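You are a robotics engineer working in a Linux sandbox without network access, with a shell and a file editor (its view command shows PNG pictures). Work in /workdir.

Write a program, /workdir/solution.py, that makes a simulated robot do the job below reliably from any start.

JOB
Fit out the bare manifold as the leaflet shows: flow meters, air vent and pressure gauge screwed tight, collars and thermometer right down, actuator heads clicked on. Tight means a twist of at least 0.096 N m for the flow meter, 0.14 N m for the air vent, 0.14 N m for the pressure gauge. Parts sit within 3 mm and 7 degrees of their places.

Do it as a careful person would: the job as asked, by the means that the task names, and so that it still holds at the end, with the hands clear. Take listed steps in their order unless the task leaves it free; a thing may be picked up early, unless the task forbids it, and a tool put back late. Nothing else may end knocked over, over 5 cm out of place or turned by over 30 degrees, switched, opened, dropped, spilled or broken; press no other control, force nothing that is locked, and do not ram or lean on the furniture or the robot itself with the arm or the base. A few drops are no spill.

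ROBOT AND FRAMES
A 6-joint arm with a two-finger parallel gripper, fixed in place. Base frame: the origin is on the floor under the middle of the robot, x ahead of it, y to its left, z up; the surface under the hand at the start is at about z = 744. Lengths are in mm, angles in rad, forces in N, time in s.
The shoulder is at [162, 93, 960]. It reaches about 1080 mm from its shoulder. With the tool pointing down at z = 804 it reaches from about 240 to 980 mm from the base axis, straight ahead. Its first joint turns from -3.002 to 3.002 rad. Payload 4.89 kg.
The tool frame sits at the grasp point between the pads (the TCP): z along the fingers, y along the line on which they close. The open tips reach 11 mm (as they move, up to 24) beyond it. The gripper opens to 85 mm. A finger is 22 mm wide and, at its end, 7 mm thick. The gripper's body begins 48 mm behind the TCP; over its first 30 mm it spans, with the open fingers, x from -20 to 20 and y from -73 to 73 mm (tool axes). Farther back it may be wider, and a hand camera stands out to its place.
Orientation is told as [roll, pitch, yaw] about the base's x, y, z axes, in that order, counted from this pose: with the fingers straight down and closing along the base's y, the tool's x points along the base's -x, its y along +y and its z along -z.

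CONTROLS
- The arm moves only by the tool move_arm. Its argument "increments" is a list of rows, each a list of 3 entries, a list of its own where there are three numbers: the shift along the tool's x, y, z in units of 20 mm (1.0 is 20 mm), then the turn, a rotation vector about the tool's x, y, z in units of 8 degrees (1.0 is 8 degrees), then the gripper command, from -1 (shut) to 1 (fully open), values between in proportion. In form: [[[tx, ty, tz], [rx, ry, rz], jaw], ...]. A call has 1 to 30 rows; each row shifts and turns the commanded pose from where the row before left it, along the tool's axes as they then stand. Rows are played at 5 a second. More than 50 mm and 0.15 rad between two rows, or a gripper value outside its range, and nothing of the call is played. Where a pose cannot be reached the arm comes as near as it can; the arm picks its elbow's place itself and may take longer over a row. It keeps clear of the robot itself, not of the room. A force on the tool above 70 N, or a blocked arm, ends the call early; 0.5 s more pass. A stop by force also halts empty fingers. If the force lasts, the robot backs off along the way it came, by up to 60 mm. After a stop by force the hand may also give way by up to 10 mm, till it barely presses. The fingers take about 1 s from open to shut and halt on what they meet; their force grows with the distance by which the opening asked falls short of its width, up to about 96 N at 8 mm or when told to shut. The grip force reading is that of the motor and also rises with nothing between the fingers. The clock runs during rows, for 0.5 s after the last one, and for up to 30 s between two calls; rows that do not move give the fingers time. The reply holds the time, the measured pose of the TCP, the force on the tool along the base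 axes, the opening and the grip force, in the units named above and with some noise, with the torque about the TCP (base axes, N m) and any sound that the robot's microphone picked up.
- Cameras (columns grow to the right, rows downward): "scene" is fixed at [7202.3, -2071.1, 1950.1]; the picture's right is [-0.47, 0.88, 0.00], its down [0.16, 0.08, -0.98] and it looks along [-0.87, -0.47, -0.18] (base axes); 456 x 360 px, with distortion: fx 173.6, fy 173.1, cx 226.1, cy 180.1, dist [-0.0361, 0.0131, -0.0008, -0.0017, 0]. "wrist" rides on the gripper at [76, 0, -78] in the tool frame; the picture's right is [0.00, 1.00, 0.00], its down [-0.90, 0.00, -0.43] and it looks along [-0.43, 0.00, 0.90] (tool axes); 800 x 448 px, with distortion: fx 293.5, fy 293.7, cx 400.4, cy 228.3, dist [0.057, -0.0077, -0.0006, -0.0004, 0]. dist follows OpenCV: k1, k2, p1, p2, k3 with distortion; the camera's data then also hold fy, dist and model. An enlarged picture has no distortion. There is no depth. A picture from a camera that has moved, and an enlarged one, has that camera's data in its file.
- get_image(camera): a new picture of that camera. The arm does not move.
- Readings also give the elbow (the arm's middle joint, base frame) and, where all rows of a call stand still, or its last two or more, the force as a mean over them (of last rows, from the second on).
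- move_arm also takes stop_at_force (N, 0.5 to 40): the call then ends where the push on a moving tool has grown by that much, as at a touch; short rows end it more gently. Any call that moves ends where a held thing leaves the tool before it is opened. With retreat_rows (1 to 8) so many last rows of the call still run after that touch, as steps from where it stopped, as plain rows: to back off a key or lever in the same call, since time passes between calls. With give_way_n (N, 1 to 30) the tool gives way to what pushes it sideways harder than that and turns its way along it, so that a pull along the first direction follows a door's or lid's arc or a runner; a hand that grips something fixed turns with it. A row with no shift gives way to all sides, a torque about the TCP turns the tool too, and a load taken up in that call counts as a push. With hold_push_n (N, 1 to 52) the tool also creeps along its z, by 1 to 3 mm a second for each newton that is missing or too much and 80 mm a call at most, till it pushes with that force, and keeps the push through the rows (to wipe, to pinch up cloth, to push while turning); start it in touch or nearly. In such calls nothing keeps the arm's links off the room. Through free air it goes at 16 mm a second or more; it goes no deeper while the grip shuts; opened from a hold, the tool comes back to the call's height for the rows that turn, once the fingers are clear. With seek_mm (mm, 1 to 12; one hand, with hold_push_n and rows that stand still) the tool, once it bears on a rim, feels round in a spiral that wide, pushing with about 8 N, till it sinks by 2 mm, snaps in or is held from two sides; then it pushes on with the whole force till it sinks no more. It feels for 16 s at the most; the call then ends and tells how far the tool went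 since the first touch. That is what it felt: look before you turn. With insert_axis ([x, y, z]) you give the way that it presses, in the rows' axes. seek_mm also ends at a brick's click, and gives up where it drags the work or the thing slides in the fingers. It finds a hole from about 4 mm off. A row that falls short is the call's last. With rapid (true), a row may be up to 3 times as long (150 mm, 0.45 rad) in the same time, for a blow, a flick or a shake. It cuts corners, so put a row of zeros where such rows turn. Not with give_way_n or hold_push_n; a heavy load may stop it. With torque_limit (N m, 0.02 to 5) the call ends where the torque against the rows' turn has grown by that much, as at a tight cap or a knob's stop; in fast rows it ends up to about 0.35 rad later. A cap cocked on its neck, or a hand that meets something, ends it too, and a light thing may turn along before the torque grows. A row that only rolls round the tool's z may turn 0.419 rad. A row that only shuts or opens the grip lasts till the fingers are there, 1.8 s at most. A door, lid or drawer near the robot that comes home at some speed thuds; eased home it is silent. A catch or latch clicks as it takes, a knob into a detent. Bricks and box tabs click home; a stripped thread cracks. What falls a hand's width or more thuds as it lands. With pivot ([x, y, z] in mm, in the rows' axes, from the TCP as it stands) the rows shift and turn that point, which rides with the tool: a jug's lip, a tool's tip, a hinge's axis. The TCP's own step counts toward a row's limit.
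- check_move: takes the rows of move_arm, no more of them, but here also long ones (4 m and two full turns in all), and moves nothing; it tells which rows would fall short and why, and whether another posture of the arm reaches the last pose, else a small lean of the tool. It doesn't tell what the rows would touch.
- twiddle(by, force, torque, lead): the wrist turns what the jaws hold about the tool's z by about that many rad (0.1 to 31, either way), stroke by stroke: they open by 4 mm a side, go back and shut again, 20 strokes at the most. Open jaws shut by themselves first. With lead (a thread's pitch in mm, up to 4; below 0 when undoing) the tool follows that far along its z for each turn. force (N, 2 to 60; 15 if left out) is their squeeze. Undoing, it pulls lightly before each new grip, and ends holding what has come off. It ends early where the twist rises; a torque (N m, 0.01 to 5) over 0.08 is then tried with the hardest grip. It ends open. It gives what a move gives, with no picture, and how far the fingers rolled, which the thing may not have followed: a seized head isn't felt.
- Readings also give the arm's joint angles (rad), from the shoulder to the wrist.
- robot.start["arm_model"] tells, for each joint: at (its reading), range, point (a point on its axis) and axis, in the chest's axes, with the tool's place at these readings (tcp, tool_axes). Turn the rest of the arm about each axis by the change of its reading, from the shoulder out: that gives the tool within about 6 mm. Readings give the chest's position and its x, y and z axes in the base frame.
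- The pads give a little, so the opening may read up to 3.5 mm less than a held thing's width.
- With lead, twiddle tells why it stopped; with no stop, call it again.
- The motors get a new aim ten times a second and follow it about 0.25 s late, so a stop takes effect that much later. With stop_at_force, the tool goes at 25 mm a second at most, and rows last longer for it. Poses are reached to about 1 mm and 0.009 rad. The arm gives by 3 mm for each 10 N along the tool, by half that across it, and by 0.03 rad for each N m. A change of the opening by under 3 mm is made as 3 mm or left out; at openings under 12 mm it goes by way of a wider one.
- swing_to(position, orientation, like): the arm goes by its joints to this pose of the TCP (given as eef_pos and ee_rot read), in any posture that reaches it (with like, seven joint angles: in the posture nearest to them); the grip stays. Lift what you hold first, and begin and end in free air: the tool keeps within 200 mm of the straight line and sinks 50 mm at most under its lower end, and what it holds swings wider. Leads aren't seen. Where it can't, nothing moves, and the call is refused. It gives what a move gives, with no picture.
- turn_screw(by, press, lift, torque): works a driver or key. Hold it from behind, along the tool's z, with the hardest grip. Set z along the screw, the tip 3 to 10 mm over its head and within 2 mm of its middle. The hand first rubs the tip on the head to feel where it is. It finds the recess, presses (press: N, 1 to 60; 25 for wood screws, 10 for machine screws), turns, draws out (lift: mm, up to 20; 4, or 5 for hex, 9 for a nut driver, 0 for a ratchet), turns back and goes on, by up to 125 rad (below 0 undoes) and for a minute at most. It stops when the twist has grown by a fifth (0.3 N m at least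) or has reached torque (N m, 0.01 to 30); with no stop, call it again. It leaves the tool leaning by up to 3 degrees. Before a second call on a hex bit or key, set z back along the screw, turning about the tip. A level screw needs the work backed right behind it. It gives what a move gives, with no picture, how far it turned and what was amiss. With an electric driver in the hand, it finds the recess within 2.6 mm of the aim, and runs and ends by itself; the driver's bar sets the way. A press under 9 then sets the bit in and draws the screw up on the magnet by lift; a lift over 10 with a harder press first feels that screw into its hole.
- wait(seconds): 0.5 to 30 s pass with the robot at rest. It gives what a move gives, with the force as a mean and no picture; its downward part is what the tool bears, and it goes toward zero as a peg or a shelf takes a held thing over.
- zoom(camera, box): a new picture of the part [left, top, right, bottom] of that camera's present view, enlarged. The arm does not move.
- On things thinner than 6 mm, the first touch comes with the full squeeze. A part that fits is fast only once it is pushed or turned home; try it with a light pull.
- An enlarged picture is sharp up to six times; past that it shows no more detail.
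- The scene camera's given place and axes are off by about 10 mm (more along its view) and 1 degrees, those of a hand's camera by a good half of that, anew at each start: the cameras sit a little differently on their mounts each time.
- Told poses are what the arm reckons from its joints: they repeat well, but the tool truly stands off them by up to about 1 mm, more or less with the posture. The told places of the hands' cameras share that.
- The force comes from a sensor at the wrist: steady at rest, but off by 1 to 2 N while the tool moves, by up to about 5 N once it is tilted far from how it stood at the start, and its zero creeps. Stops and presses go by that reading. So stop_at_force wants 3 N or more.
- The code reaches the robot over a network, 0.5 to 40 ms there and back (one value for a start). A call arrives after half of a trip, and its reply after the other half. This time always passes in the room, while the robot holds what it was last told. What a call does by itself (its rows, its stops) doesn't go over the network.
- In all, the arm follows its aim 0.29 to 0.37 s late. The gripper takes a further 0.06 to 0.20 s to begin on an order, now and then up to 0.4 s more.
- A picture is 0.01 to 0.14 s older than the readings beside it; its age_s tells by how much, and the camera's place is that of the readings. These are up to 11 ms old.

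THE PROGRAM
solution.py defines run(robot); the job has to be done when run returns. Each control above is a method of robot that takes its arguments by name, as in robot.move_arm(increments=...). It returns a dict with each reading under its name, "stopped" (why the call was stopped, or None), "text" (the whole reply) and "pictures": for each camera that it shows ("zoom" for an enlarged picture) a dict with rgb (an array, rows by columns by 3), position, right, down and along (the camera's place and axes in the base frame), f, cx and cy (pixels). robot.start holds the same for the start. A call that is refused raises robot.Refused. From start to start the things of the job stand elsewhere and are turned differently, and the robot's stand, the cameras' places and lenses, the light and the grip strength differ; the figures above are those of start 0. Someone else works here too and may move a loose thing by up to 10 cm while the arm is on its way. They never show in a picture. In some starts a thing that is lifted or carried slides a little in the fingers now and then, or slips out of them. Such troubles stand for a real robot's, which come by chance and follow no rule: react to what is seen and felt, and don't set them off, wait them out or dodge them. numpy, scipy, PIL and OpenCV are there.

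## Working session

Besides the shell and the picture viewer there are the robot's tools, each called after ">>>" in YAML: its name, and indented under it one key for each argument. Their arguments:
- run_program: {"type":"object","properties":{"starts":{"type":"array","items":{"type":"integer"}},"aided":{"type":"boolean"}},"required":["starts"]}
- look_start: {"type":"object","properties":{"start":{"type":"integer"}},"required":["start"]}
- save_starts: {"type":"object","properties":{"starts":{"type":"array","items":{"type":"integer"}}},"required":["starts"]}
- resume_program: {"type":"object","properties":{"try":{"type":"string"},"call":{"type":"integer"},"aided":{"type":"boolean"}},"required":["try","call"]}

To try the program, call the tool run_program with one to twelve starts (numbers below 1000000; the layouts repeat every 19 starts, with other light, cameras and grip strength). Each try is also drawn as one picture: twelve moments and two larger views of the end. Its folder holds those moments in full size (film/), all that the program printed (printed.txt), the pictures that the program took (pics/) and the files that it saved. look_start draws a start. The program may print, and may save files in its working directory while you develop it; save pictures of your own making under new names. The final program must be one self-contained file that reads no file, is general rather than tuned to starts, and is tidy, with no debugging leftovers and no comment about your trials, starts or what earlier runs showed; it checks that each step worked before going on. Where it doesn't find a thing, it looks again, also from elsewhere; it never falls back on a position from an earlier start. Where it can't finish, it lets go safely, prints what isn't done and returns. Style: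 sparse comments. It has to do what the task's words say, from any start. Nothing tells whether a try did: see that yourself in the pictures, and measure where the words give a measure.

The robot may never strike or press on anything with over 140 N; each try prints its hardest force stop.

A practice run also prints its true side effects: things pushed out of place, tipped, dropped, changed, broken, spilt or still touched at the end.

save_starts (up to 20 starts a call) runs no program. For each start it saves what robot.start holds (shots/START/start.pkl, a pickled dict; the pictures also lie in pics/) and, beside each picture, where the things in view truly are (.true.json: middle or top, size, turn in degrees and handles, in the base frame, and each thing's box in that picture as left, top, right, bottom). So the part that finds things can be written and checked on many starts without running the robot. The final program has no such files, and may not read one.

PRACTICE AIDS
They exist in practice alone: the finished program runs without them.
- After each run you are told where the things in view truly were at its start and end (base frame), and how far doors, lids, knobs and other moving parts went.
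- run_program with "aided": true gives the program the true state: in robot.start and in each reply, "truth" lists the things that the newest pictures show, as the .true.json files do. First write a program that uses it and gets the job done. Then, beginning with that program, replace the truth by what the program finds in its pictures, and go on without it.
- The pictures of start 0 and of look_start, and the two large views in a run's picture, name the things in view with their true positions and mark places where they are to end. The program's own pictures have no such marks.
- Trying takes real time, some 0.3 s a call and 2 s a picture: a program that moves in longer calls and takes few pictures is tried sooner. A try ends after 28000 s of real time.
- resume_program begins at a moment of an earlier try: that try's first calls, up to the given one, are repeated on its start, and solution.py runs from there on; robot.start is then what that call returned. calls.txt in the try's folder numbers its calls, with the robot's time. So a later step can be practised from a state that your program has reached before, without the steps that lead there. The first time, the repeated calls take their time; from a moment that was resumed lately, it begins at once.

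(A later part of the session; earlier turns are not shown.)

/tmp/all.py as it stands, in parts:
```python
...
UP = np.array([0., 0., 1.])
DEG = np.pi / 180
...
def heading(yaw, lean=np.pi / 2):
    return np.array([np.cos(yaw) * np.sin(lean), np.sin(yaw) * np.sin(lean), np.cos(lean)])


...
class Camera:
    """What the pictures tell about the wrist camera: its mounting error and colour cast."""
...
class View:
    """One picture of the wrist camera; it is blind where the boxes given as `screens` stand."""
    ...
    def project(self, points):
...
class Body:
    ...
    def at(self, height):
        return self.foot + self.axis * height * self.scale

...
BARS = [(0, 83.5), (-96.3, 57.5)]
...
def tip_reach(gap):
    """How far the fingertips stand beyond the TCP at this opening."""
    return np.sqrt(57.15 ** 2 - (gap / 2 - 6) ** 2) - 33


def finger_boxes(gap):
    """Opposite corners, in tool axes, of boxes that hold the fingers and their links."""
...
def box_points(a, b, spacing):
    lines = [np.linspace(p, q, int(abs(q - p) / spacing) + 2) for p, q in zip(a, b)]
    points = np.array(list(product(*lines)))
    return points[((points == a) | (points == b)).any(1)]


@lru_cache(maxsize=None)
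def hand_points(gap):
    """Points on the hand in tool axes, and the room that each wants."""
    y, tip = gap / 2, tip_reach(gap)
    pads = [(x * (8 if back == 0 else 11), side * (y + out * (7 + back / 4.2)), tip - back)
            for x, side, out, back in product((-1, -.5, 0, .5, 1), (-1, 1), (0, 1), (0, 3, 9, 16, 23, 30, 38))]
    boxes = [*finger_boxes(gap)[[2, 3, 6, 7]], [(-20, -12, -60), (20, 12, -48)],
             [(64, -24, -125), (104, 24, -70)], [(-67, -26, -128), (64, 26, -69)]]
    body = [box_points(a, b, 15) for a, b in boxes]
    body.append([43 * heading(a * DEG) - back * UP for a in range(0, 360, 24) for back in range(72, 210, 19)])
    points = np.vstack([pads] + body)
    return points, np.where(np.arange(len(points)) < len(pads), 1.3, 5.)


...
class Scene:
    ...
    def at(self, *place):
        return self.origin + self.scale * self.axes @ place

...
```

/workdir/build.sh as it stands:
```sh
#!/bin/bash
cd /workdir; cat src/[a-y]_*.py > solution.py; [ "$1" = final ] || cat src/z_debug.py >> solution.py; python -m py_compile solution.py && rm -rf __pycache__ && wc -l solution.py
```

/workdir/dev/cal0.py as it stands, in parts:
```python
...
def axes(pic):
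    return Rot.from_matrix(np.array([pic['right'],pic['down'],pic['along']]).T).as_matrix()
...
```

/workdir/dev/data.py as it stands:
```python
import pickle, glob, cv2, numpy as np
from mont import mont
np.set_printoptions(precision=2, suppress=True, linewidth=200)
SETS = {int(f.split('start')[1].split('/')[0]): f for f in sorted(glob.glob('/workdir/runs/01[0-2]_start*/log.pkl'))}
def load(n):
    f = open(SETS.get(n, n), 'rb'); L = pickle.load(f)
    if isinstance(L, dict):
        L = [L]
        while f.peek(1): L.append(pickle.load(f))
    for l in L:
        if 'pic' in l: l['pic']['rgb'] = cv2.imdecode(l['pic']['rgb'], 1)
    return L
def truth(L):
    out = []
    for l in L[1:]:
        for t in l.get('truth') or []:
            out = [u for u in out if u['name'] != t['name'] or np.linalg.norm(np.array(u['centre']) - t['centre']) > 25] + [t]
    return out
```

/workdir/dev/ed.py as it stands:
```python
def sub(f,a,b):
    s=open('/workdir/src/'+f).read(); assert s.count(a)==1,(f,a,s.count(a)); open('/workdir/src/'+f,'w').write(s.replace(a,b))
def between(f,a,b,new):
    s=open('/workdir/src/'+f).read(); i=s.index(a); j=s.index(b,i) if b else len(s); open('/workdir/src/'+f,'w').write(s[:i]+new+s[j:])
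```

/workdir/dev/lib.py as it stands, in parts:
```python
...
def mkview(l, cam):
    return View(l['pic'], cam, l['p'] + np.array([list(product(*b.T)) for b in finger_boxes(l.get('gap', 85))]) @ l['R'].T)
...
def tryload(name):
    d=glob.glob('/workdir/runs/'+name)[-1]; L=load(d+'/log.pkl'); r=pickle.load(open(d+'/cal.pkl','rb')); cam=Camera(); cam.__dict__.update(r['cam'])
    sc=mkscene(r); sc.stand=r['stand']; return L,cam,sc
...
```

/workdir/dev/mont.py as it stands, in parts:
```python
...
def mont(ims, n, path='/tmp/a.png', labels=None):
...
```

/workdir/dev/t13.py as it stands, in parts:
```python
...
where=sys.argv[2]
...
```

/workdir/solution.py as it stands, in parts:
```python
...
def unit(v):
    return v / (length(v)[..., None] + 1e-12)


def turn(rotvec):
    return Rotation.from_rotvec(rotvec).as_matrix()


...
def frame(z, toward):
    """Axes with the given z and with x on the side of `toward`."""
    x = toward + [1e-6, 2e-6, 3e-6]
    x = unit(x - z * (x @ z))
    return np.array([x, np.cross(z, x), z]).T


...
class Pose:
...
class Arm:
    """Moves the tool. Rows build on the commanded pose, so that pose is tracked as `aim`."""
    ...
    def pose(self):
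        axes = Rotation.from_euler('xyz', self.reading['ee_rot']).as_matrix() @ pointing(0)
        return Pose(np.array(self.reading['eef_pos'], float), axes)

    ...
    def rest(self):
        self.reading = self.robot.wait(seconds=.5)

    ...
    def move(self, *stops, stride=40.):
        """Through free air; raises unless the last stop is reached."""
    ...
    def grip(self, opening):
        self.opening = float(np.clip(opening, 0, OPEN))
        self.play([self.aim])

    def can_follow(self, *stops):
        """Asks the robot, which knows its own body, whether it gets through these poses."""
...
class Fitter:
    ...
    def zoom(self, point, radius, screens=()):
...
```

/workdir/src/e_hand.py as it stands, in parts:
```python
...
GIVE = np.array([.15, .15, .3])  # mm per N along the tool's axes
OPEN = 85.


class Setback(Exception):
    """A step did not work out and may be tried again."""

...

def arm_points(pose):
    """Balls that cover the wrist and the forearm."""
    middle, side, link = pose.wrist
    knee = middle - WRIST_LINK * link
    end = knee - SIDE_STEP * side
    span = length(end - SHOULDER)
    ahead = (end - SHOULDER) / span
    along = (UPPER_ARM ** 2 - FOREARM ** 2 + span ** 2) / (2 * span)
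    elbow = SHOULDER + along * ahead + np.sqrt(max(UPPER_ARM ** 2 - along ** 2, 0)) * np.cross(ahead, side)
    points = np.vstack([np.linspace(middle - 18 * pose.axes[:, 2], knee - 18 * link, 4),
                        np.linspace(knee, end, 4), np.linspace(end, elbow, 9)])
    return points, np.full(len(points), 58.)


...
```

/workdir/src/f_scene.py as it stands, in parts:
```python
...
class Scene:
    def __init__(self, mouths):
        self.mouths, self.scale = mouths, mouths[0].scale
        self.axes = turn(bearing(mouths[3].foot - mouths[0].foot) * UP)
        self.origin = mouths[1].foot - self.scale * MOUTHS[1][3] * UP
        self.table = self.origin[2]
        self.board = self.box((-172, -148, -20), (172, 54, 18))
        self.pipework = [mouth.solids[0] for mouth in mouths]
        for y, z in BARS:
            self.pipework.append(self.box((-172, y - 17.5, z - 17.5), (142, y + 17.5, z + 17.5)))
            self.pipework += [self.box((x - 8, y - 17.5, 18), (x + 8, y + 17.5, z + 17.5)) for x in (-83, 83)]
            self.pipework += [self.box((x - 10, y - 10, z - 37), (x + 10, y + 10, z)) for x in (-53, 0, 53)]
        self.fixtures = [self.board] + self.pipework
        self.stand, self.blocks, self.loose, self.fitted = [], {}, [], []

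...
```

View /tmp/a.png

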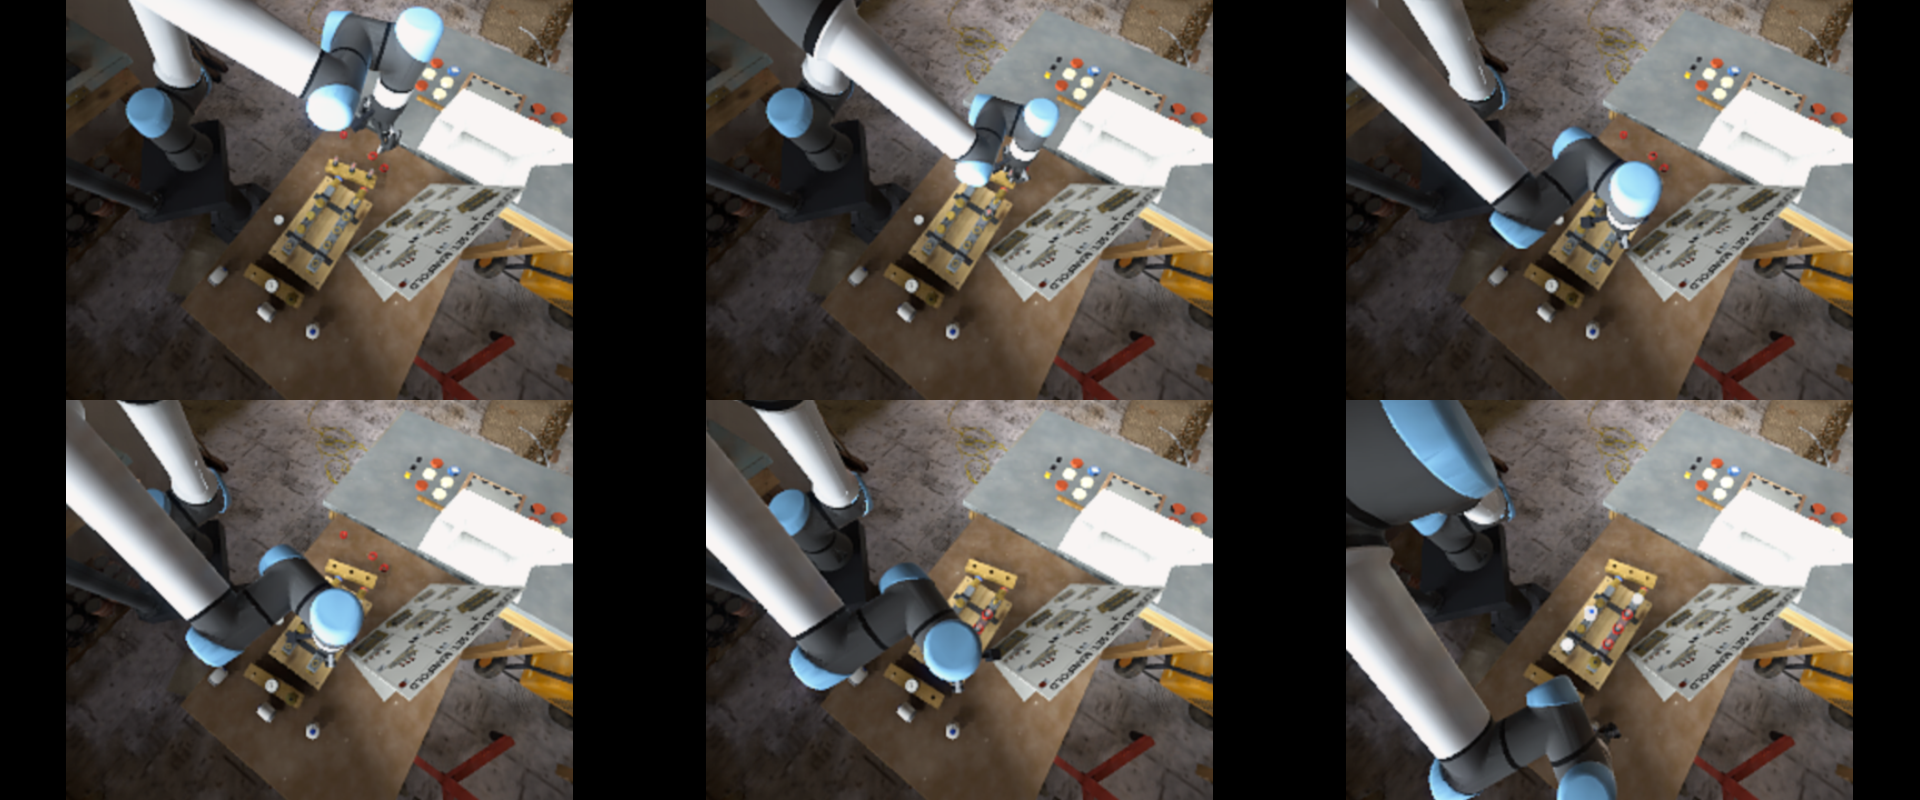

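```bash
cd /workdir/dev && python - <<'E'
import pickle,glob,numpy as np
for f in sorted(glob.glob('/workdir/shots/*/start.pkl'),key=lambda f:int(f.split('/')[-2])):
    s=pickle.load(open(f,'rb')); p=s['pictures']['scene']; print(f.split('/')[-2],np.round(p['position']),round(p['f']),end=' | ')
E
ls /workdir/pics | head; ls /workdir/runs/00[5-9]*/pics | head -70 | tr '\n' ' '; python -c "
from PIL import Image; print(Image.open('/workdir/runs/014_start54/film.png').size)"
```

```text
0 [ 7202. -2071.  1950.] 174 | 1 [ 7337. -1862.  1962.] 173 | 2 [ 7240. -2340.  2210.] 172 | 3 [ 227. -647. 1450.] 224 | 4 [ 7187. -1982.  2259.] 173 | 5 [  61. -498. 1298.] 222 | 6 [ 401. -493. 1303.] 159 | 7 [ 399. -643. 1288.] 159 | 8 [  60. -649. 1452.] 199 | 9 [ 403.  486. 1310.] 226 | 10 [ 396. -645. 1460.] 165 | 11 [  68. -506. 1450.] 166 | 12 [ 400. -643. 1462.] 194 | 13 [ 397. -647. 1444.] 187 | 14 [ 6998. -2443.  2201.] 175 | 15 [ 403. -499. 1445.] 198 | 16 [ 226. -645. 1456.] 180 | 17 [ 227. -648. 1457.] 172 | 18 [ 401. -496. 1456.] 170 | 19 [  59. -503. 1458.] 196 | 20 [ 7221. -1481.  2013.] 166 | 21 [ 403. -495. 1446.] 159 | 22 [  55. -493. 1450.] 223 | 23 [ 408.  637. 1308.] 179 | 24 [ 407. -497. 1455.] 159 | 25 [ 405. -496. 1462.] 190 | 26 [  59. -497. 1448.] 182 | 27 [ 227. -646. 1451.] 209 | 28 [ 397. -498. 1460.] 178 | 29 [ 400. -646. 1459.] 213 | 30 [  56. -495. 1454.] 191 | 31 [ 397. -641. 1304.] 172 | 32 [ 225. -496. 1445.] 170 | 33 [ 405. -645. 1461.] 170 | 34 [ 404. -497. 1446.] 221 | 35 [ 403. -643. 1455.] 192 | 36 [ 226. -648. 1457.] 194 | 37 [ 220. -642. 1457.] 159 | 38 [ 7268. -2211.  1781.] 173 | /workdir/runs/005_start0/pics: 000_scene.json 000_scene.png 000_wrist.json 000_wrist.png 003_wrist.json 003_wrist.png 007_wrist.json 007_wrist.png 011_wrist.json 011_wrist.png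 015_wrist.json 015_wrist.png 018_wrist.json 018_wrist.png 022_wrist.json 022_wrist.png 026_wrist.json 026_wrist.png 029_wrist.json 029_wrist.png 030_zoom.json 030_zoom.png 034_wrist.json 034_wrist.png 035_zoom.json 035_zoom.png 038_wrist.json 038_wrist.png 039_zoom.json 039_zoom.png 043_wrist.json 043_wrist.png 044_zoom.json 044_zoom.png 050_wrist.json 050_wrist.png 051_zoom.json 051_zoom.png 054_wrist.json 054_wrist.png 055_zoom.json 055_zoom.png 059_wrist.json 059_wrist.png 060_zoom.json 060_zoom.png 063_wrist.json 063_wrist.png 064_zoom.json 064_zoom.png 068_wrist.json 068_wrist.png 069_zoom.json 069_zoom.png 075_wrist.json 075_wrist.png 076_zoom.json 076_zoom.png 080_wrist.json 080_wrist.png 081_zoom.json 081_zoom.png 084_wrist.json 084_wrist.png 085_zoom.json 085_zoom.png 089_wrist.json 089_wrist.png 090_zoom.json (1280, 1000)
```

```bash
cd /workdir/runs/009_start6; ls pics | tr '\n' ' '; tail -22 solution.py; cat printed.txt | head
```

```text
000_scene.json 000_scene.png 000_wrist.json 000_wrist.png 003_zoom.json 003_zoom.png 007_zoom.json 007_zoom.png 010_zoom.json 010_zoom.png 016_wrist.json 016_wrist.png     a.last = a.r.move_arm(increments=[[[0, 0, 0], [0, 0, 0], a.jaw]] * n, **kw)
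    return a.last
Z = np.array([0, 0, 1.]); d = np.radians
def run(robot):
    a = Arm(robot); log = []
    sc = robot.start['pictures']['scene']
    def shot():
        a.last = robot.wait(seconds=0.5)
        x, y, z = proj(sc, a.p - a.R[:, 2] * 90); h = 150 * sc['f'] / z; w = h * 456 / 360
        r = robot.zoom(camera='scene', box=[int(max(0, x - w)), int(max(0, y - h)), int(min(456, x + w)), int(min(360, y + h))])
        log.append(dict(pic=r['pictures']['zoom'], p=a.p, R=a.R))
    a.go([560, -150, 1000], down(0)); shot()
    a.go([560, -150, 1000], down(d(90))); shot()
    jaw(a, 35); shot()
    jaw(a, 85)
    a.go([560, -150, 1100], down(d(-45)))
    a.go([560, -150, 1100], down(d(-160), d(30))); robot.get_image(camera='wrist')
    a.go([560, -150, 1100], down(d(-45)))
    a.go([300, -450, 1000], down(d(-45)))
    for p, R in (([200, -420, 860], down(d(0), d(50))), ([170, -560, 860], down(d(-30), d(55))), ([41, -527, 770], down(d(-90), d(0))), ([41, -527, 770], down(d(-90), d(45))), ([41, -527, 770], down(d(0), d(45))), ([41, -527, 770], down(d(-180), d(45))),([41, -527, 770], down(d(-90), d(-45))), ([953, -234, 775], down(d(-20), 0)), ([953, -234, 775], down(d(-20), d(15))), ([300, -300, 860], down(d(-45), d(60))), ([0, -400, 900], down(d(-90), 0)), ([-100, -500, 900], down(d(-90), 0))):
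        r = robot.check_move(increments=a.rows(np.array(p, float), R, 50, .15)[:30]); print(p, {k: v for k, v in r.items() if k != 'truth'})
    pickle.dump(log, open('log.pkl', 'wb'))
[200, -420, 860] {'stopped': None, 'text': "would fall short: row 7, 8 (row 7: the arm would meet the robot's body; short by 11.0 mm and 0.07 rad; no clear posture reaches the last pose from here; it does with the tool turned by [0.0, 0.262, 0.0] rad about the base axes)", 'would fall short': "row 7, 8 (row 7: the arm would meet the robot's body; short by 11.0 mm and 0.07 rad; no clear posture reaches the last pose from here; it does with the tool turned by [0.0, 0.262, 0.0] rad about the base axes)", 'pictures': {}}
[170, -560, 860] {'stopped': None, 'text': "would fall short: row 7 (row 7: the arm would meet the robot's body; short by 30.0 mm and 0.14 rad; no clear posture reaches the last pose from here; it does with the tool turned by [0.14, 0.227, 0.0] rad about the base axes)", 'would fall short': "row 7 (row 7: the arm would meet the robot's body; short by 30.0 mm and 0.14 rad; no clear posture reaches the last pose from here; it does with the tool turned by [0.14, 0.227, 0.0] rad about the base axes)", 'pictures': {}}
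[41, -527, 770] {'stopped': None, 'text': 'every row is in reach', 'every row is in reach': '', 'pictures': {}}
[41, -527, 770] {'stopped': None, 'text': "would fall short: row 7, 8 (row 7: the arm would meet the robot's body; short by 22.0 mm and 0.07 rad; no clear posture reaches the last pose from here; it does with the tool turned by [0.0, 0.192, -0.192] rad about the base axes)", 'would fall short': "row 7, 8 (row 7: the arm would meet the robot's body; short by 22.0 mm and 0.07 rad; no clear posture reaches the last pose from here; it does with the tool turned by [0.0, 0.192, -0.192] rad about the base axes)", 'pictures': {}}
[41, -527, 770] {'stopped': None, 'text': "would fall short: row 6, 7, 8 (row 6: the arm would meet the robot's body; short by 28.0 mm and 0.087 rad; no clear posture reaches the last pose from here; it does with the tool turned by [0.262, 0.367, 0.262] rad about the base axes)", 'would fall short': "row 6, 7, 8 (row 6: the arm would meet the robot's body; short by 28.0 mm and 0.087 rad; no clear posture reaches the last pose from here; it does with the tool turned by [0.262, 0.367, 0.262] rad about the base axes)", 'pictures': {}}
[41, -527, 770] {'stopped': None, 'text': 'every row is in reach', 'every row is in reach': '', 'pictures': {}}
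[41, -527, 770] {'stopped': None, 'text': 'every row is in reach', 'every row is in reach': '', 'pictures': {}}
[953, -234, 775] {'stopped': None, 'text': 'every row is in reach', 'every row is in reach': '', 'pictures': {}}
[953, -234, 775] {'stopped': None, 'text': 'every row is in reach', 'every row is in reach': '', 'pictures': {}}
[300, -300, 860] {'stopped': None, 'text': "would fall short: row 6, 7 (row 6: the arm would meet the robot's body; short by 29.0 mm and 0.157 rad; no clear posture reaches the last pose from here; it does with the tool turned by [0.07, 0.192, -0.157] rad about the base axes)", 'would fall short': "row 6, 7 (row 6: the arm would meet the robot's body; short by 29.0 mm and 0.157 rad; no clear posture reaches the last pose from here; it does with the tool turned by [0.07, 0.192, -0.157] rad about the base axes)", 'pictures': {}}
```

```bash
cd /workdir/dev && cat > t14.py <<'E'
from lib import *
L=pickle.load(open('/workdir/runs/009_start6/log.pkl','rb')); ims=[];ims2=[]
for l,g in zip(L,(85,85,35)):
    v=View(l['pic'],Camera(),None); k=640/v.rgb.shape[1]; im=cv2.resize(v.rgb,None,fx=k,fy=k,interpolation=cv2.INTER_CUBIC); im=np.uint8(255*(im/255.)**.6); ims.append(im.copy())
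    for q in v.project(l['p']+hand_points(g)[0]@l['R'].T): cv2.circle(im,tuple(np.int32(q*k)),1,(0,255,255),-1)
    ims2.append(im)
mont(ims+ims2,3)
E
python t14.py
```

```text
(no output)
```

View /tmp/a.png

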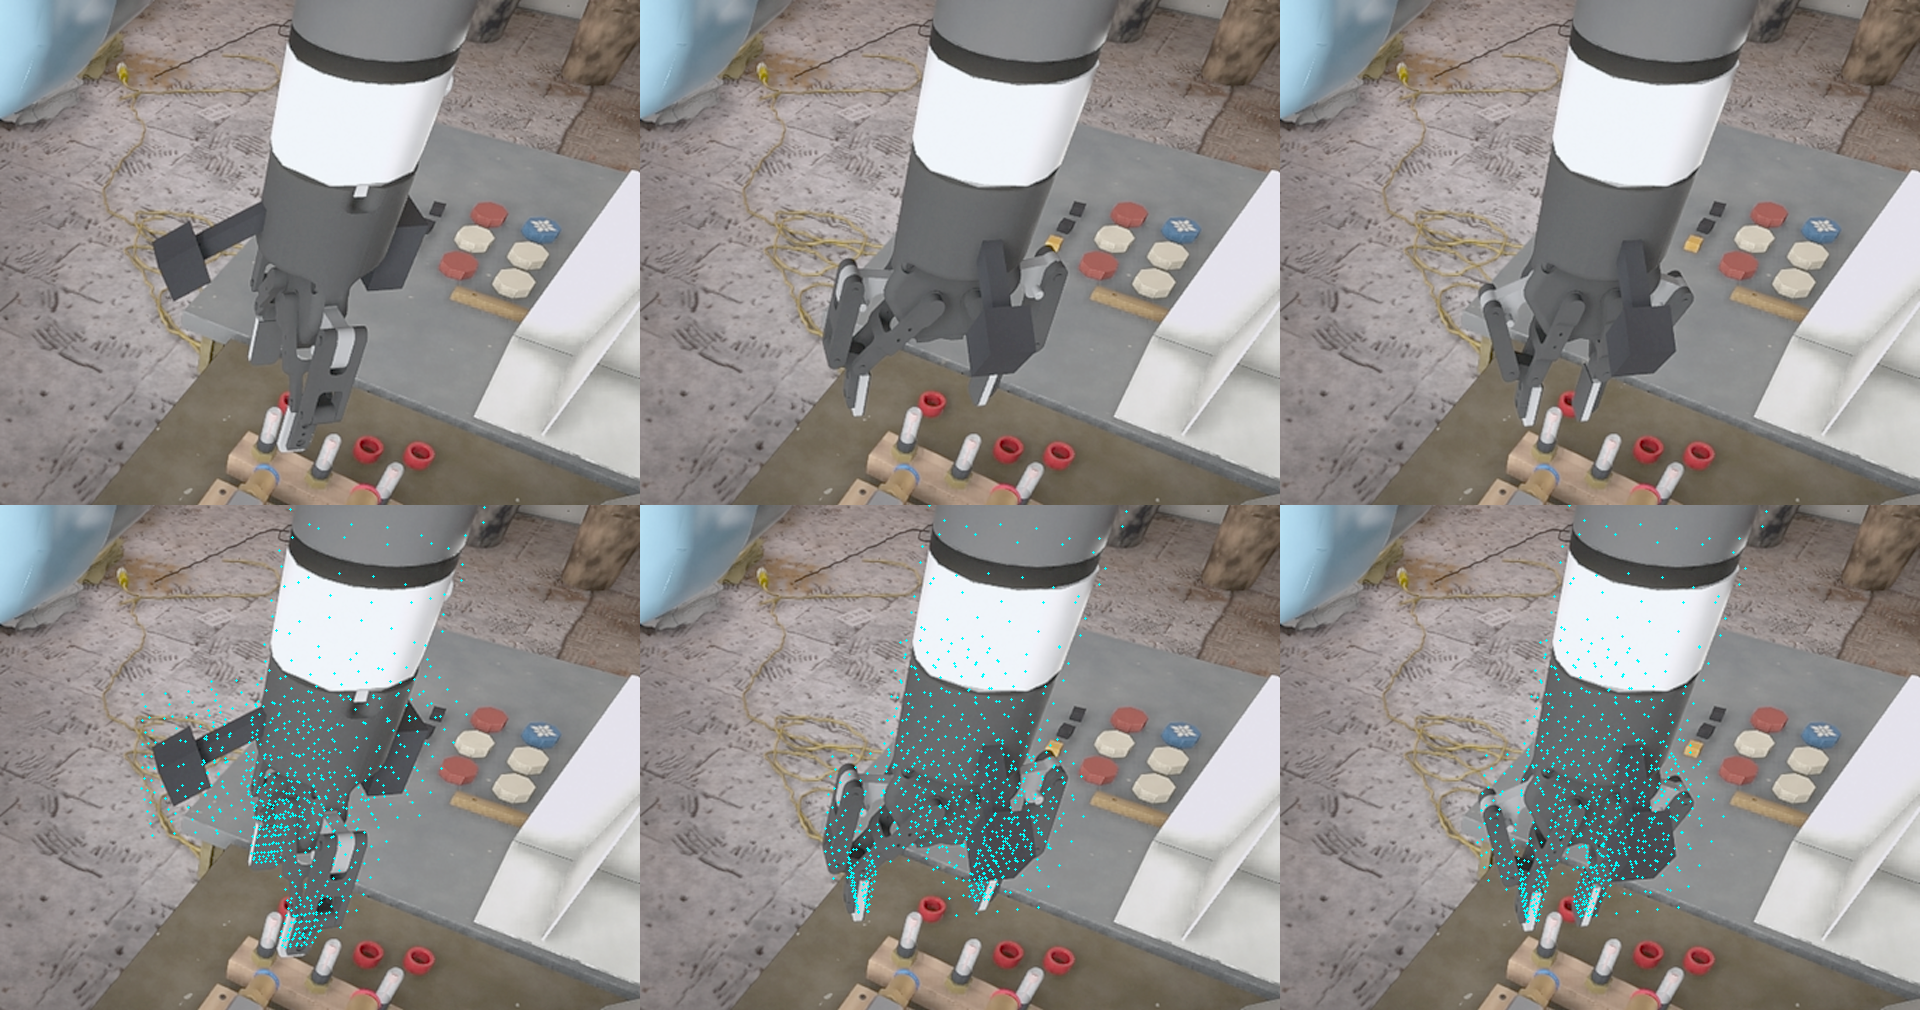

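```bash
cd /workdir/dev && cat > t15.py <<'E'
import lib,sys
from lib import *
src='''
@lru_cache(maxsize=None)
def hand_points(gap):
    y, tip = gap / 2, tip_reach(gap)
    pads = [(x * (8 if back == 0 else 11), side * (y + out * (7 + back / 4.2)), tip - back)
            for x, side, out, back in product((-1, -.5, 0, .5, 1), (-1, 1), (0, 1), (0, 3, 9, 16, 23, 30, 38))]
    boxes = [*finger_boxes(gap)[[2, 3, 6, 7]], [(-20, -12, -60), (20, 12, -48)],
             [(65, -16, -107), (98, 16, -73)], [(30, -7, -124), (86, 7, -90)],[(-63, -20, -120), (-20, 20, -76)],[(-30,-35,-90),(30,35,-78)]]
    body = [box_points(a, b, 15) for a, b in boxes]
    body.append([39 * heading(a * DEG) - back * UP for a in range(0, 360, 24) for back in range(88, 210, 19)])
    points = np.vstack([pads] + body)
    return points, np.where(np.arange(len(points)) < len(pads), 1., 1.5)
'''
exec(src,lib.__dict__)
m0=lib.mkscene
def mkscene(r):
    sc=m0(r)
    for i,(y,z) in zip((9,15),BARS):
        sc.pipework[i]=(sc.at(-13,y,z),sc.axes[:,[1,2,0]],sc.scale*np.array([18.5,18.5,155]),True)
    sc.fixtures=[sc.board]+sc.pipework
    return sc
exec(open('t13.py').read().replace('from lib import *',''))
E
(python t15.py 53 b 9 > /tmp/1.txt 2>&1 &  python t15.py 48 b 9 > /tmp/2.txt 2>&1; wait); cat /tmp/1.txt /tmp/2.txt | sed 's/)[0-9]*s/)/g'
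```

```text
M S(-161,-7 l92 t60 s45) S(142,-120 l92 t39 s124) NONE(32,-23 l92) NONE(-138,9 l92) S(-138,-136 l92 t15 s103) NONE(128,8 l92) S(128,43 l92 t15 s107) NONE(-129,28 l92) S-nolay(159,-3 l92 t27 s117)
C NONE(41,-52 l0) S(36,-45 l90 t15 s80) NONE(-141,26 l0) NONE(4,-2 l0) NONE(-26,-60 l90) NONE(35,-62 l0) NONE(-131,-70 l0) NONE(-122,-17 l0) NONE(-114,17 l0)
V S(159,27 l88 t50 s138) S(-145,-10 l88 t50 s48) NONE(20,-42 l88) D(162,-130 l88 t48 s40) NONE(17,-36 l88) NONE(-130,-37 l88) S(-161,32 l88 t50 s40) NONE(-142,-22 l88) NONE(114,-59 l88)
G S(-103,-45 l90 t15 s102) S(-35,-20 l52 t27 s43) S-nolay(-131,-123 l180 t27 s153) D(-22,-139 l90 t50 s40) S-nolay(-137,-26 l180 t27 s153) D(70,-139 l52 t36 s30) S(-123,-124 l180 t27 s153) NONE(-131,17 l52) S(145,-18 l90 t50 s44)
T NONE(17,36 l180) NONE(-107,-66 l180) NONE(10,-13 l180) NONE(0,33 l92) S(12,-37 l92 t27 s111) NONE(25,-70 l180) S(-67,38 l59 t15 s74) NONE(116,-19 l92) NONE(-54,-20 l180)
H S(132,7 l90 t60 s108) NONE(-25,-29 l90) NONE(52,-36 l90) S(-159,-32 l90 t50 s92) S(139,-29 l90 t50 s136) NONE(-116,30 l90) S(-156,-45 l90 t15 s80) S(-161,-24 l90 t27 s101) NONE(-141,9 l90)
M NONE(-37,-29 l92) NONE(64,-19 l92) NONE(29,-42 l92) NONE(-8,-70 l92) NONE(-49,-16 l92) NONE(-39,-9 l92) NONE(125,-61 l92) NONE(29,-27 l92) D(161,-135 l92 t47 s45)
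C NONE(-103,-71 l0) S(32,43 l0 t3 s3) S(-161,-116 l0 t27 s27) NONE(-29,29 l90) NONE(55,-31 l0) S(-91,-50 l0 t3 s3) S(-134,-31 l90 t15 s79) G(160,-55 l90 t0 s90) NONE(-152,-77 l0)
V S(54,39 l88 t15 s102) S(86,-132 l88 t27 s67) NONE(-26,-22 l88) NONE(122,-21 l88) NONE(-34,-126 l88) S(-145,7 l88 t60 s56) S(12,-22 l88 t27 s71) NONE(-122,-23 l88) S(-108,26 l88 t27 s67)
G S(25,32 l52 t27 s63) S(142,-13 l52 t39 s87) S-nolay(138,-55 l180 t3 s177) S(111,41 l52 t50 s74) S(132,24 l90 t50 s74) NONE(-115,-23 l180) NONE(111,-3 l180) NONE(16,44 l90) S(-125,-28 l90 t15 s81)
T S(-123,-127 l59 t27 s34) D(-64,-136 l59 t30 s30) G(164,15 l180 t50 s130) NONE(-73,39 l180) NONE(25,-50 l92) NONE(60,-58 l180) G(65,-131 l180 t50 s130) G(-116,-44 l92 t2 s90) S(-119,-36 l59 t15 s63)
H NONE(-125,-26 l90) NONE(121,-6 l90) NONE(-120,-3 l90) S(-87,-41 l90 t15 s94) NONE(135,4 l90) S(131,31 l90 t15 s83) S(37,36 l90 t27 s108) G(75,-139 l90 t60 s90) S(-1,-45 l90 t15 s101)
```

```bash
cd /workdir && ./build.sh final && cat >> solution.py <<'E'
import pickle
def run(robot):
    arm=Arm(robot); sc=robot.start['pictures']['scene']; v=View(sc,Camera(),None); log=[]
    c=np.array(sc['position'])+400*unit(np.array(sc['along'])-.45*np.array(sc['down'])); d=unit(c-sc['position']); print(c,d)
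    z=unit(-UP+d*d[2]); arm.grip(36)
    for r in (0,90,180,270):
        axes=frame(z,d)@turn(r*DEG*UP); p=Pose(c+60*z,axes); print(r,p.roll,p.in_reach)
        if not p.in_reach or not arm.can_follow(p): continue
        arm.move(p); arm.rest()
        x,y=v.project(c); h=105*sc['f']/((c-sc['position'])@sc['along']); w=h*456/360
        q=robot.zoom(camera='scene',box=[int(x-w),int(y-h),int(x+w),int(y+h)])
        log.append(dict(pic=q['pictures']['zoom'],p=arm.pose.place,R=arm.pose.axes))
    pickle.dump(log,open('log.pkl','wb'))
E
```

```text
1592 solution.py
```

>>> run_program:
  starts: [6]
  aided: true

```text
start 6: the program ran to its end; ended at 26 s after 18 calls; force stops 0; side effects: none; picture: runs/015_start6/film.png
truly, at the start (base frame, mm): locking collar middle [695.0, 99.0, 755.0], turned -92.0 degrees; locking collar middle [770.0, 8.0, 755.0], turned -98.0 degrees; locking collar middle [830.0, -10.0, 755.0], turned 121.0 degrees; dial thermometer middle [203.0, -389.0, 768.0], turned -110.0 degrees; flow meter middle [627.0, -6.0, 807.0], turned -132.0 degrees; actuator head middle [228.0, -478.0, 769.0], turned -173.0 degrees; flow meter middle [680.0, -53.0, 807.0], turned -132.0 degrees; actuator head middle [301.0, -523.0, 777.0], turned -138.0 degrees; flow meter middle [733.0, -100.0, 807.0], turned -132.0 degrees; actuator head middle [383.0, -551.0, 769.0], turned -38.0 degrees; air vent middle [430.0, -475.0, 806.0], turned -129.0 degrees; pressure gauge middle [370.0, -426.0, 790.0], turned -129.0 degrees; flow meter block middle [680.0, -53.0, 764.0], turned -42.0 degrees; gauge block middle [370.0, -426.0, 764.0], turned -39.0 degrees
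truly, at the end (base frame, mm): locking collar middle [695.0, 99.0, 755.0], turned -92.0 degrees; locking collar middle [770.0, 8.0, 755.0], turned -98.0 degrees; locking collar middle [830.0, -10.0, 755.0], turned 121.0 degrees; dial thermometer middle [203.0, -389.0, 768.0], turned -110.0 degrees; flow meter middle [627.0, -6.0, 807.0], turned -132.0 degrees; actuator head middle [228.0, -478.0, 769.0], turned -173.0 degrees; flow meter middle [680.0, -53.0, 807.0], turned -132.0 degrees; actuator head middle [301.0, -523.0, 777.0], turned -138.0 degrees; flow meter middle [733.0, -100.0, 807.0], turned -132.0 degrees; actuator head middle [383.0, -551.0, 769.0], turned -38.0 degrees; air vent middle [430.0, -475.0, 806.0], turned -129.0 degrees; pressure gauge middle [370.0, -426.0, 790.0], turned -129.0 degrees; gauge block middle [370.0, -426.0, 764.0], turned -39.0 degrees; flow meter block middle [680.0, -53.0, 764.0], turned -42.0 degrees
[ 444.91926073 -178.48755297 1059.35680267] [ 0.10979815  0.78603112 -0.60835799]
0 1.1188284726371183 True
90 2.6896247994320146 True
180 -2.022764180952675 True
270 -0.4519678541577786 True
```

```bash
cd /workdir && ./build.sh && cd dev && cat > t14.py <<'E'
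from lib import *
L=pickle.load(open('/workdir/runs/015_start6/log.pkl','rb')); ims=[]
for l in L:
    v=View(l['pic'],Camera(),None); R=l['R']; d=unit(l['p']-v.place)@R; ax=0 if abs(d[1])>.7 else 1
    u,z=np.meshgrid(np.arange(-110,110,.25),np.arange(-150,35,.25)); P=l['p']+u[...,None]*R[:,ax]+z[...,None]*R[:,2]
    im=cv2.remap(v.rgb,v.project(P),None,cv2.INTER_CUBIC); im=np.uint8(255*(im/255.)**.6); g=im.copy()
    for a in range(-100,101,20): cv2.line(g,((a+110)*4,0),((a+110)*4,740),(0,255,255)); cv2.putText(im,'xy'[ax]+str(a),((a+110)*4+2,735),0,.45,(0,0,255))
    for a in range(-140,30,20): cv2.line(g,(0,(a+150)*4),(880,(a+150)*4),(0,255,255)); cv2.putText(im,str(a),(0,(a+150)*4-2),0,.45,(0,0,255))
    ims.append(cv2.addWeighted(im,.75,g,.25,0))
mont(ims,2)
E
python t14.py
```

```text
1671 solution.py
```

View /tmp/a.png

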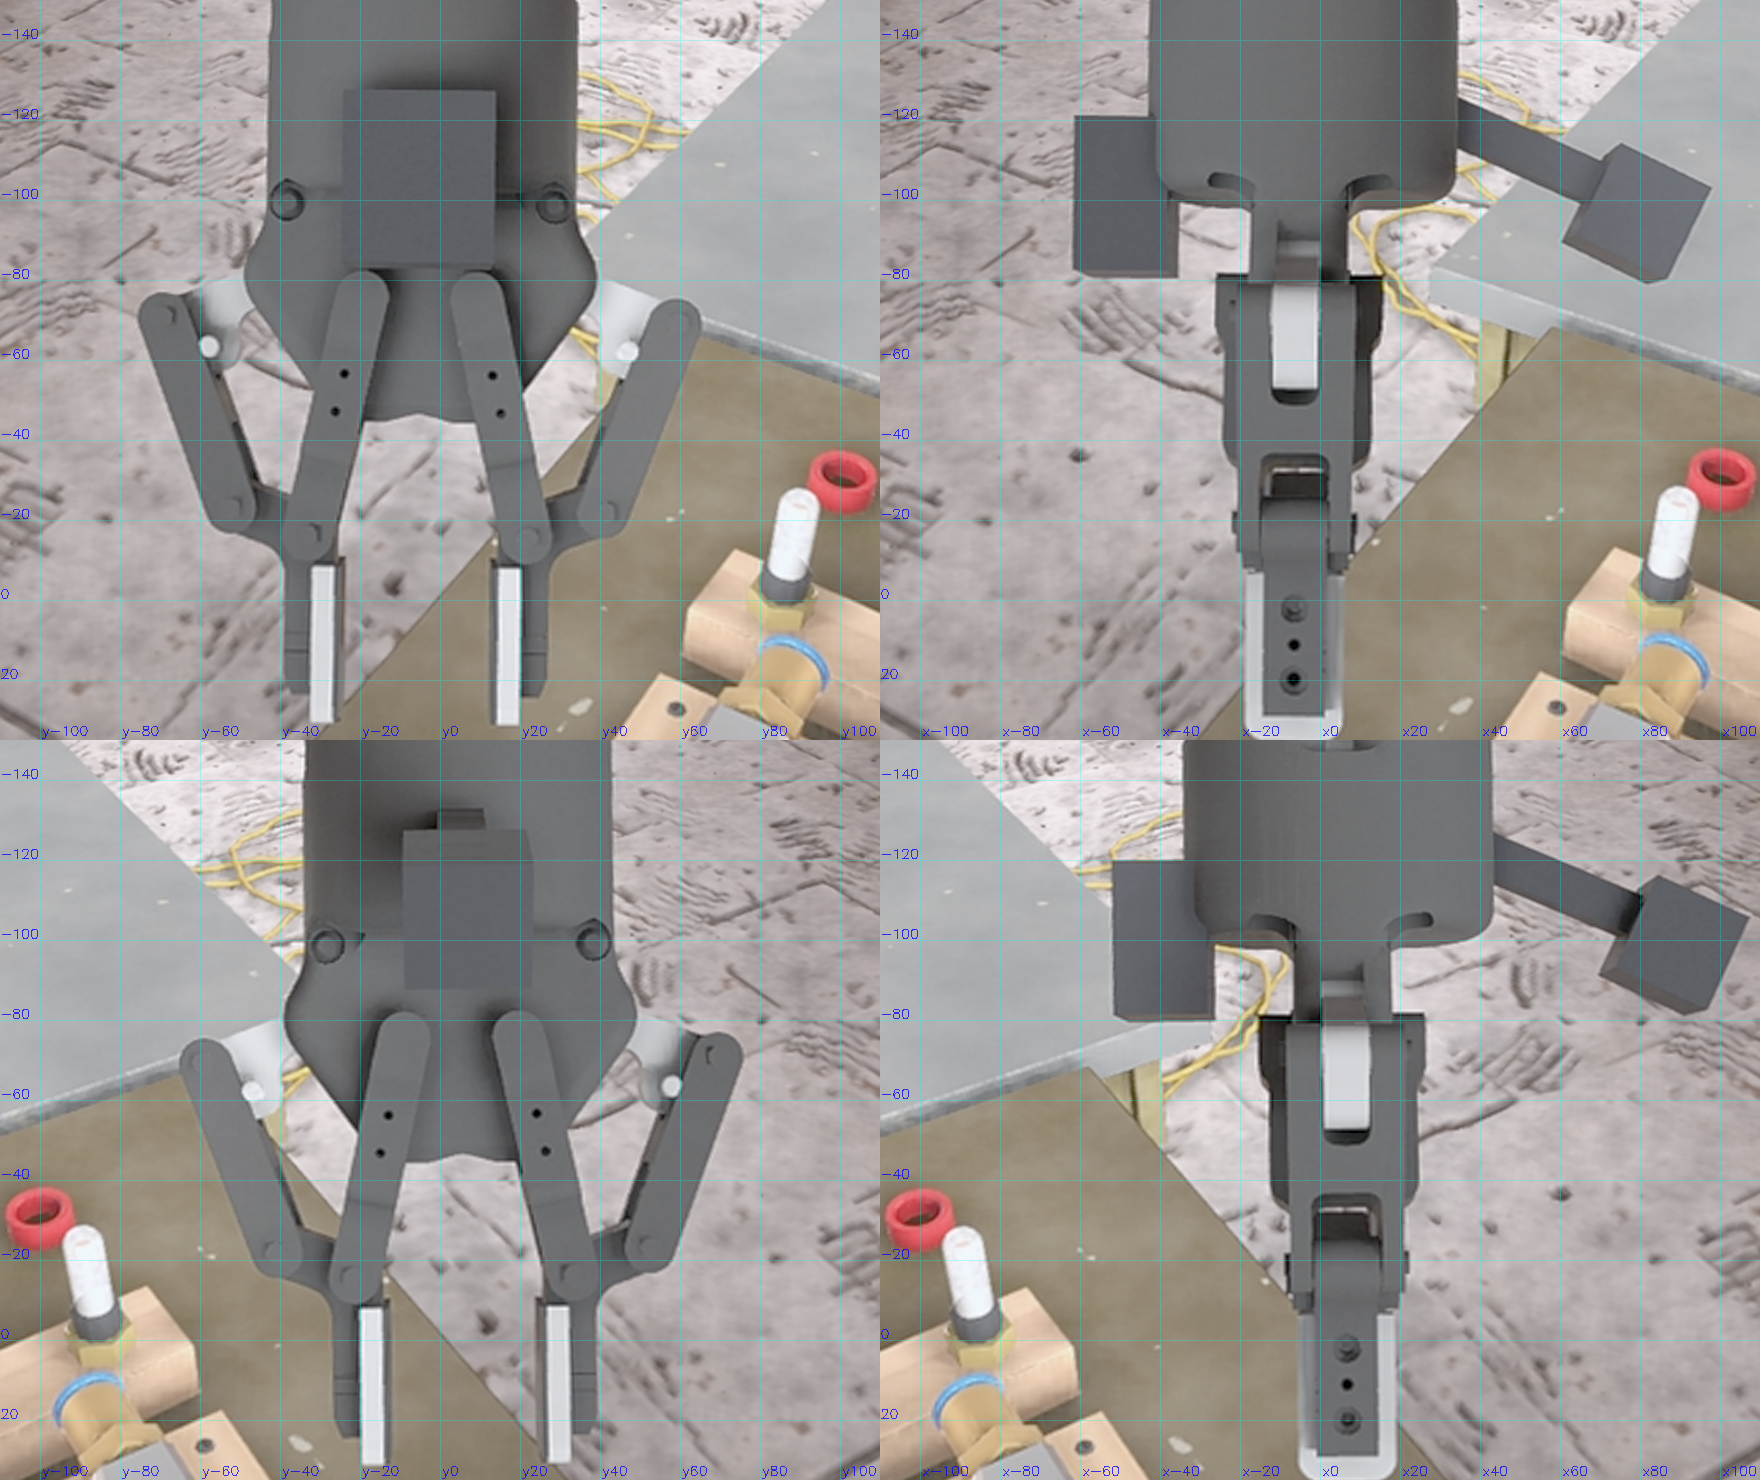

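```bash
cd /workdir/dev && python - <<'E'
from ed import *
between('e_hand.py',"@lru_cache(maxsize=None)\ndef hand_points","def arm_points",'''@lru_cache(maxsize=None)
def hand_points(gap):
    """Points on the hand in tool axes, and the room that each wants."""
    y, tip, knee = gap / 2, tip_reach(gap), min(63 + gap / 6, 73)
    # Sections of a finger: distance from its tip, inner and outer y, and the half widths at these.
    sections = np.array([(0, y, y + 7, 9, 9), (3, y, y + 7, 11, 11), (7, y, y + 13, 11, 8), (38, y, y + 22, 13, 9),
                         (48, y, y + 33, 14, 14), (63, y, min(y + 37, 76), 19, 14), (tip + 80, 12, knee, 21, 13),
                         (tip + 104, 12, 45, 15, 13)])
    points = []
    for back in (0, 3, 7, 14, 22, 30, 38, 48, 56, 66, 78, tip + 68, tip + 80, tip + 92):
        inner, outer, wide, narrow = (np.interp(back, sections[:, 0], column) for column in sections.T[1:])
        points += [(u * (wide + v * (narrow - wide)), side * (inner + v * (outer - inner)), tip - back)
                   for u, v, side in product(np.linspace(-1, 1, 4), np.linspace(0, 1, 2 + int(back / 25)), (-1, 1))
                   if abs(u) == 1 or v in (0, 1)]
    for box in HAND_BOXES:
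        points += list(box_points(*box, 13))
    points += [39 * heading(a * DEG) - back * UP for a in range(0, 360, 24) for back in range(104, 215, 18)]
    return np.array(points), np.minimum(1.2 + (tip - np.array(points)[:, 2]) / 60, 4)


''')
sub('e_hand.py',"OPEN = 85.\n",'''OPEN = 85.
# The palm, the camera, its stalk and the housing opposite, by their corners in tool axes.
HAND_BOXES = [((-13, -14, -60), (13, 14, -48)), ((65, -14, -120), (101, 14, -84)),
              ((40, -6, -128), (65, 6, -104)), ((-58, -18, -126), (-32, 18, -85))]
''')
sub('f_scene.py',"(-172, y - 17.5, z - 17.5), (142, y + 17.5, z + 17.5)","(-167, y - 16, z - 16), (141, y + 16, z + 16)")
sub('f_scene.py',"(x - 8, y - 17.5, 18), (x + 8, y + 17.5, z + 17.5)","(x - 7, y - 18, 18), (x + 7, y + 18, z + 18)")
E
cat > t12.py <<'E'
from lib import *
L,cam,sc=tryload('014_start53')
ims=[]
for i in (8,12):
    v=mkview(L[i],cam); k=1500/v.rgb.shape[1]; im=cv2.resize(v.rgb,None,fx=k,fy=k,interpolation=cv2.INTER_CUBIC); im=np.uint8(255*(im/255.)**.7)
    for m,A,h,_ in sc.pipework[9:]:
        C=np.array(list(product((-1,1),repeat=3))); P=v.project(m+C*h@A.T)*k
        for a,b in combinations(range(8),2):
            if (C[a]!=C[b]).sum()==1: cv2.line(im,tuple(np.int32(P[a])),tuple(np.int32(P[b])),(0,255,255),1)
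    ims+=[im]
mont(ims,1)
E
python t12.py; (python t13.py 53 b 9 > /tmp/1.txt 2>&1 &  python t13.py 48 b 9 > /tmp/2.txt 2>&1; wait); cat /tmp/1.txt /tmp/2.txt | sed 's/)[0-9]*s/)/g'
```

```text
Traceback (most recent call last):
  File "/workdir/dev/t13.py", line 1, in <module>
    from lib import *
  File "/workdir/dev/lib.py", line 3, in <module>
    if os.path.exists("/tmp/a.png"): os.remove("/tmp/a.png")
                                     ~~~~~~~~~^^^^^^^^^^^^^^
FileNotFoundError: [Errno 2] No such file or directory: '/tmp/a.png'
M NONE(-37,-29 l92) NONE(64,-19 l92) NONE(29,-42 l92) NONE(-8,-70 l92) NONE(-49,-16 l92) NONE(-39,-9 l92) NONE(-114,-93 l92) NONE(125,-61 l92) NONE(29,-27 l92)
C D(-52,-129 l0 t50 s50) S(-156,-69 l0 t15 s15) S(-42,37 l90 t15 s101) D(162,34 l0 t0 s0) NONE(-122,-90 l0) S(137,-12 l0 t27 s27) D(67,-134 l0 t0 s0) D(27,-128 l0 t50 s50) D(-5,-127 l0 t50 s50)
V NONE(27,-55 l88) G(160,-55 l88 t2 s90) NONE(-12,-17 l88) S-nolay(139,0 l88 t60 s148) NONE(-156,-62 l88) NONE(-89,35 l88) NONE(67,-46 l88) D(-16,-139 l88 t61 s40) S(142,-50 l88 t15 s76)
G S(55,-26 l52 t27 s25) NONE(33,-13 l180) S-nolay(-134,-32 l180 t15 s165) G(128,-61 l90 t30 s90) NONE(43,-39 l180) D(163,-132 l52 t32 s20) S-nolay(34,-51 l180 t3 s177) S-nolay(-142,-61 l180 t3 s177) S(112,24 l180 t60 s120)
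T S(154,-104 l180 t15 s165) S-nolay(-67,40 l180 t15 s165) S(20,-128 l59 t3 s61) S(-146,-23 l59 t27 s65) S(33,-134 l92 t15 s103) S(-87,-41 l92 t15 s96) S-nolay(106,41 l180 t27 s153) NONE(28,14 l59) NONE(4,25 l180)
H NONE(14,-26 l90) NONE(131,18 l90) NONE(25,-48 l90) NONE(-119,30 l90) D(158,-132 l90 t50 s40) S(145,-21 l90 t50 s40) S(-131,-48 l90 t3 s89) NONE(116,22 l90) S(129,34 l90 t27 s110)
```

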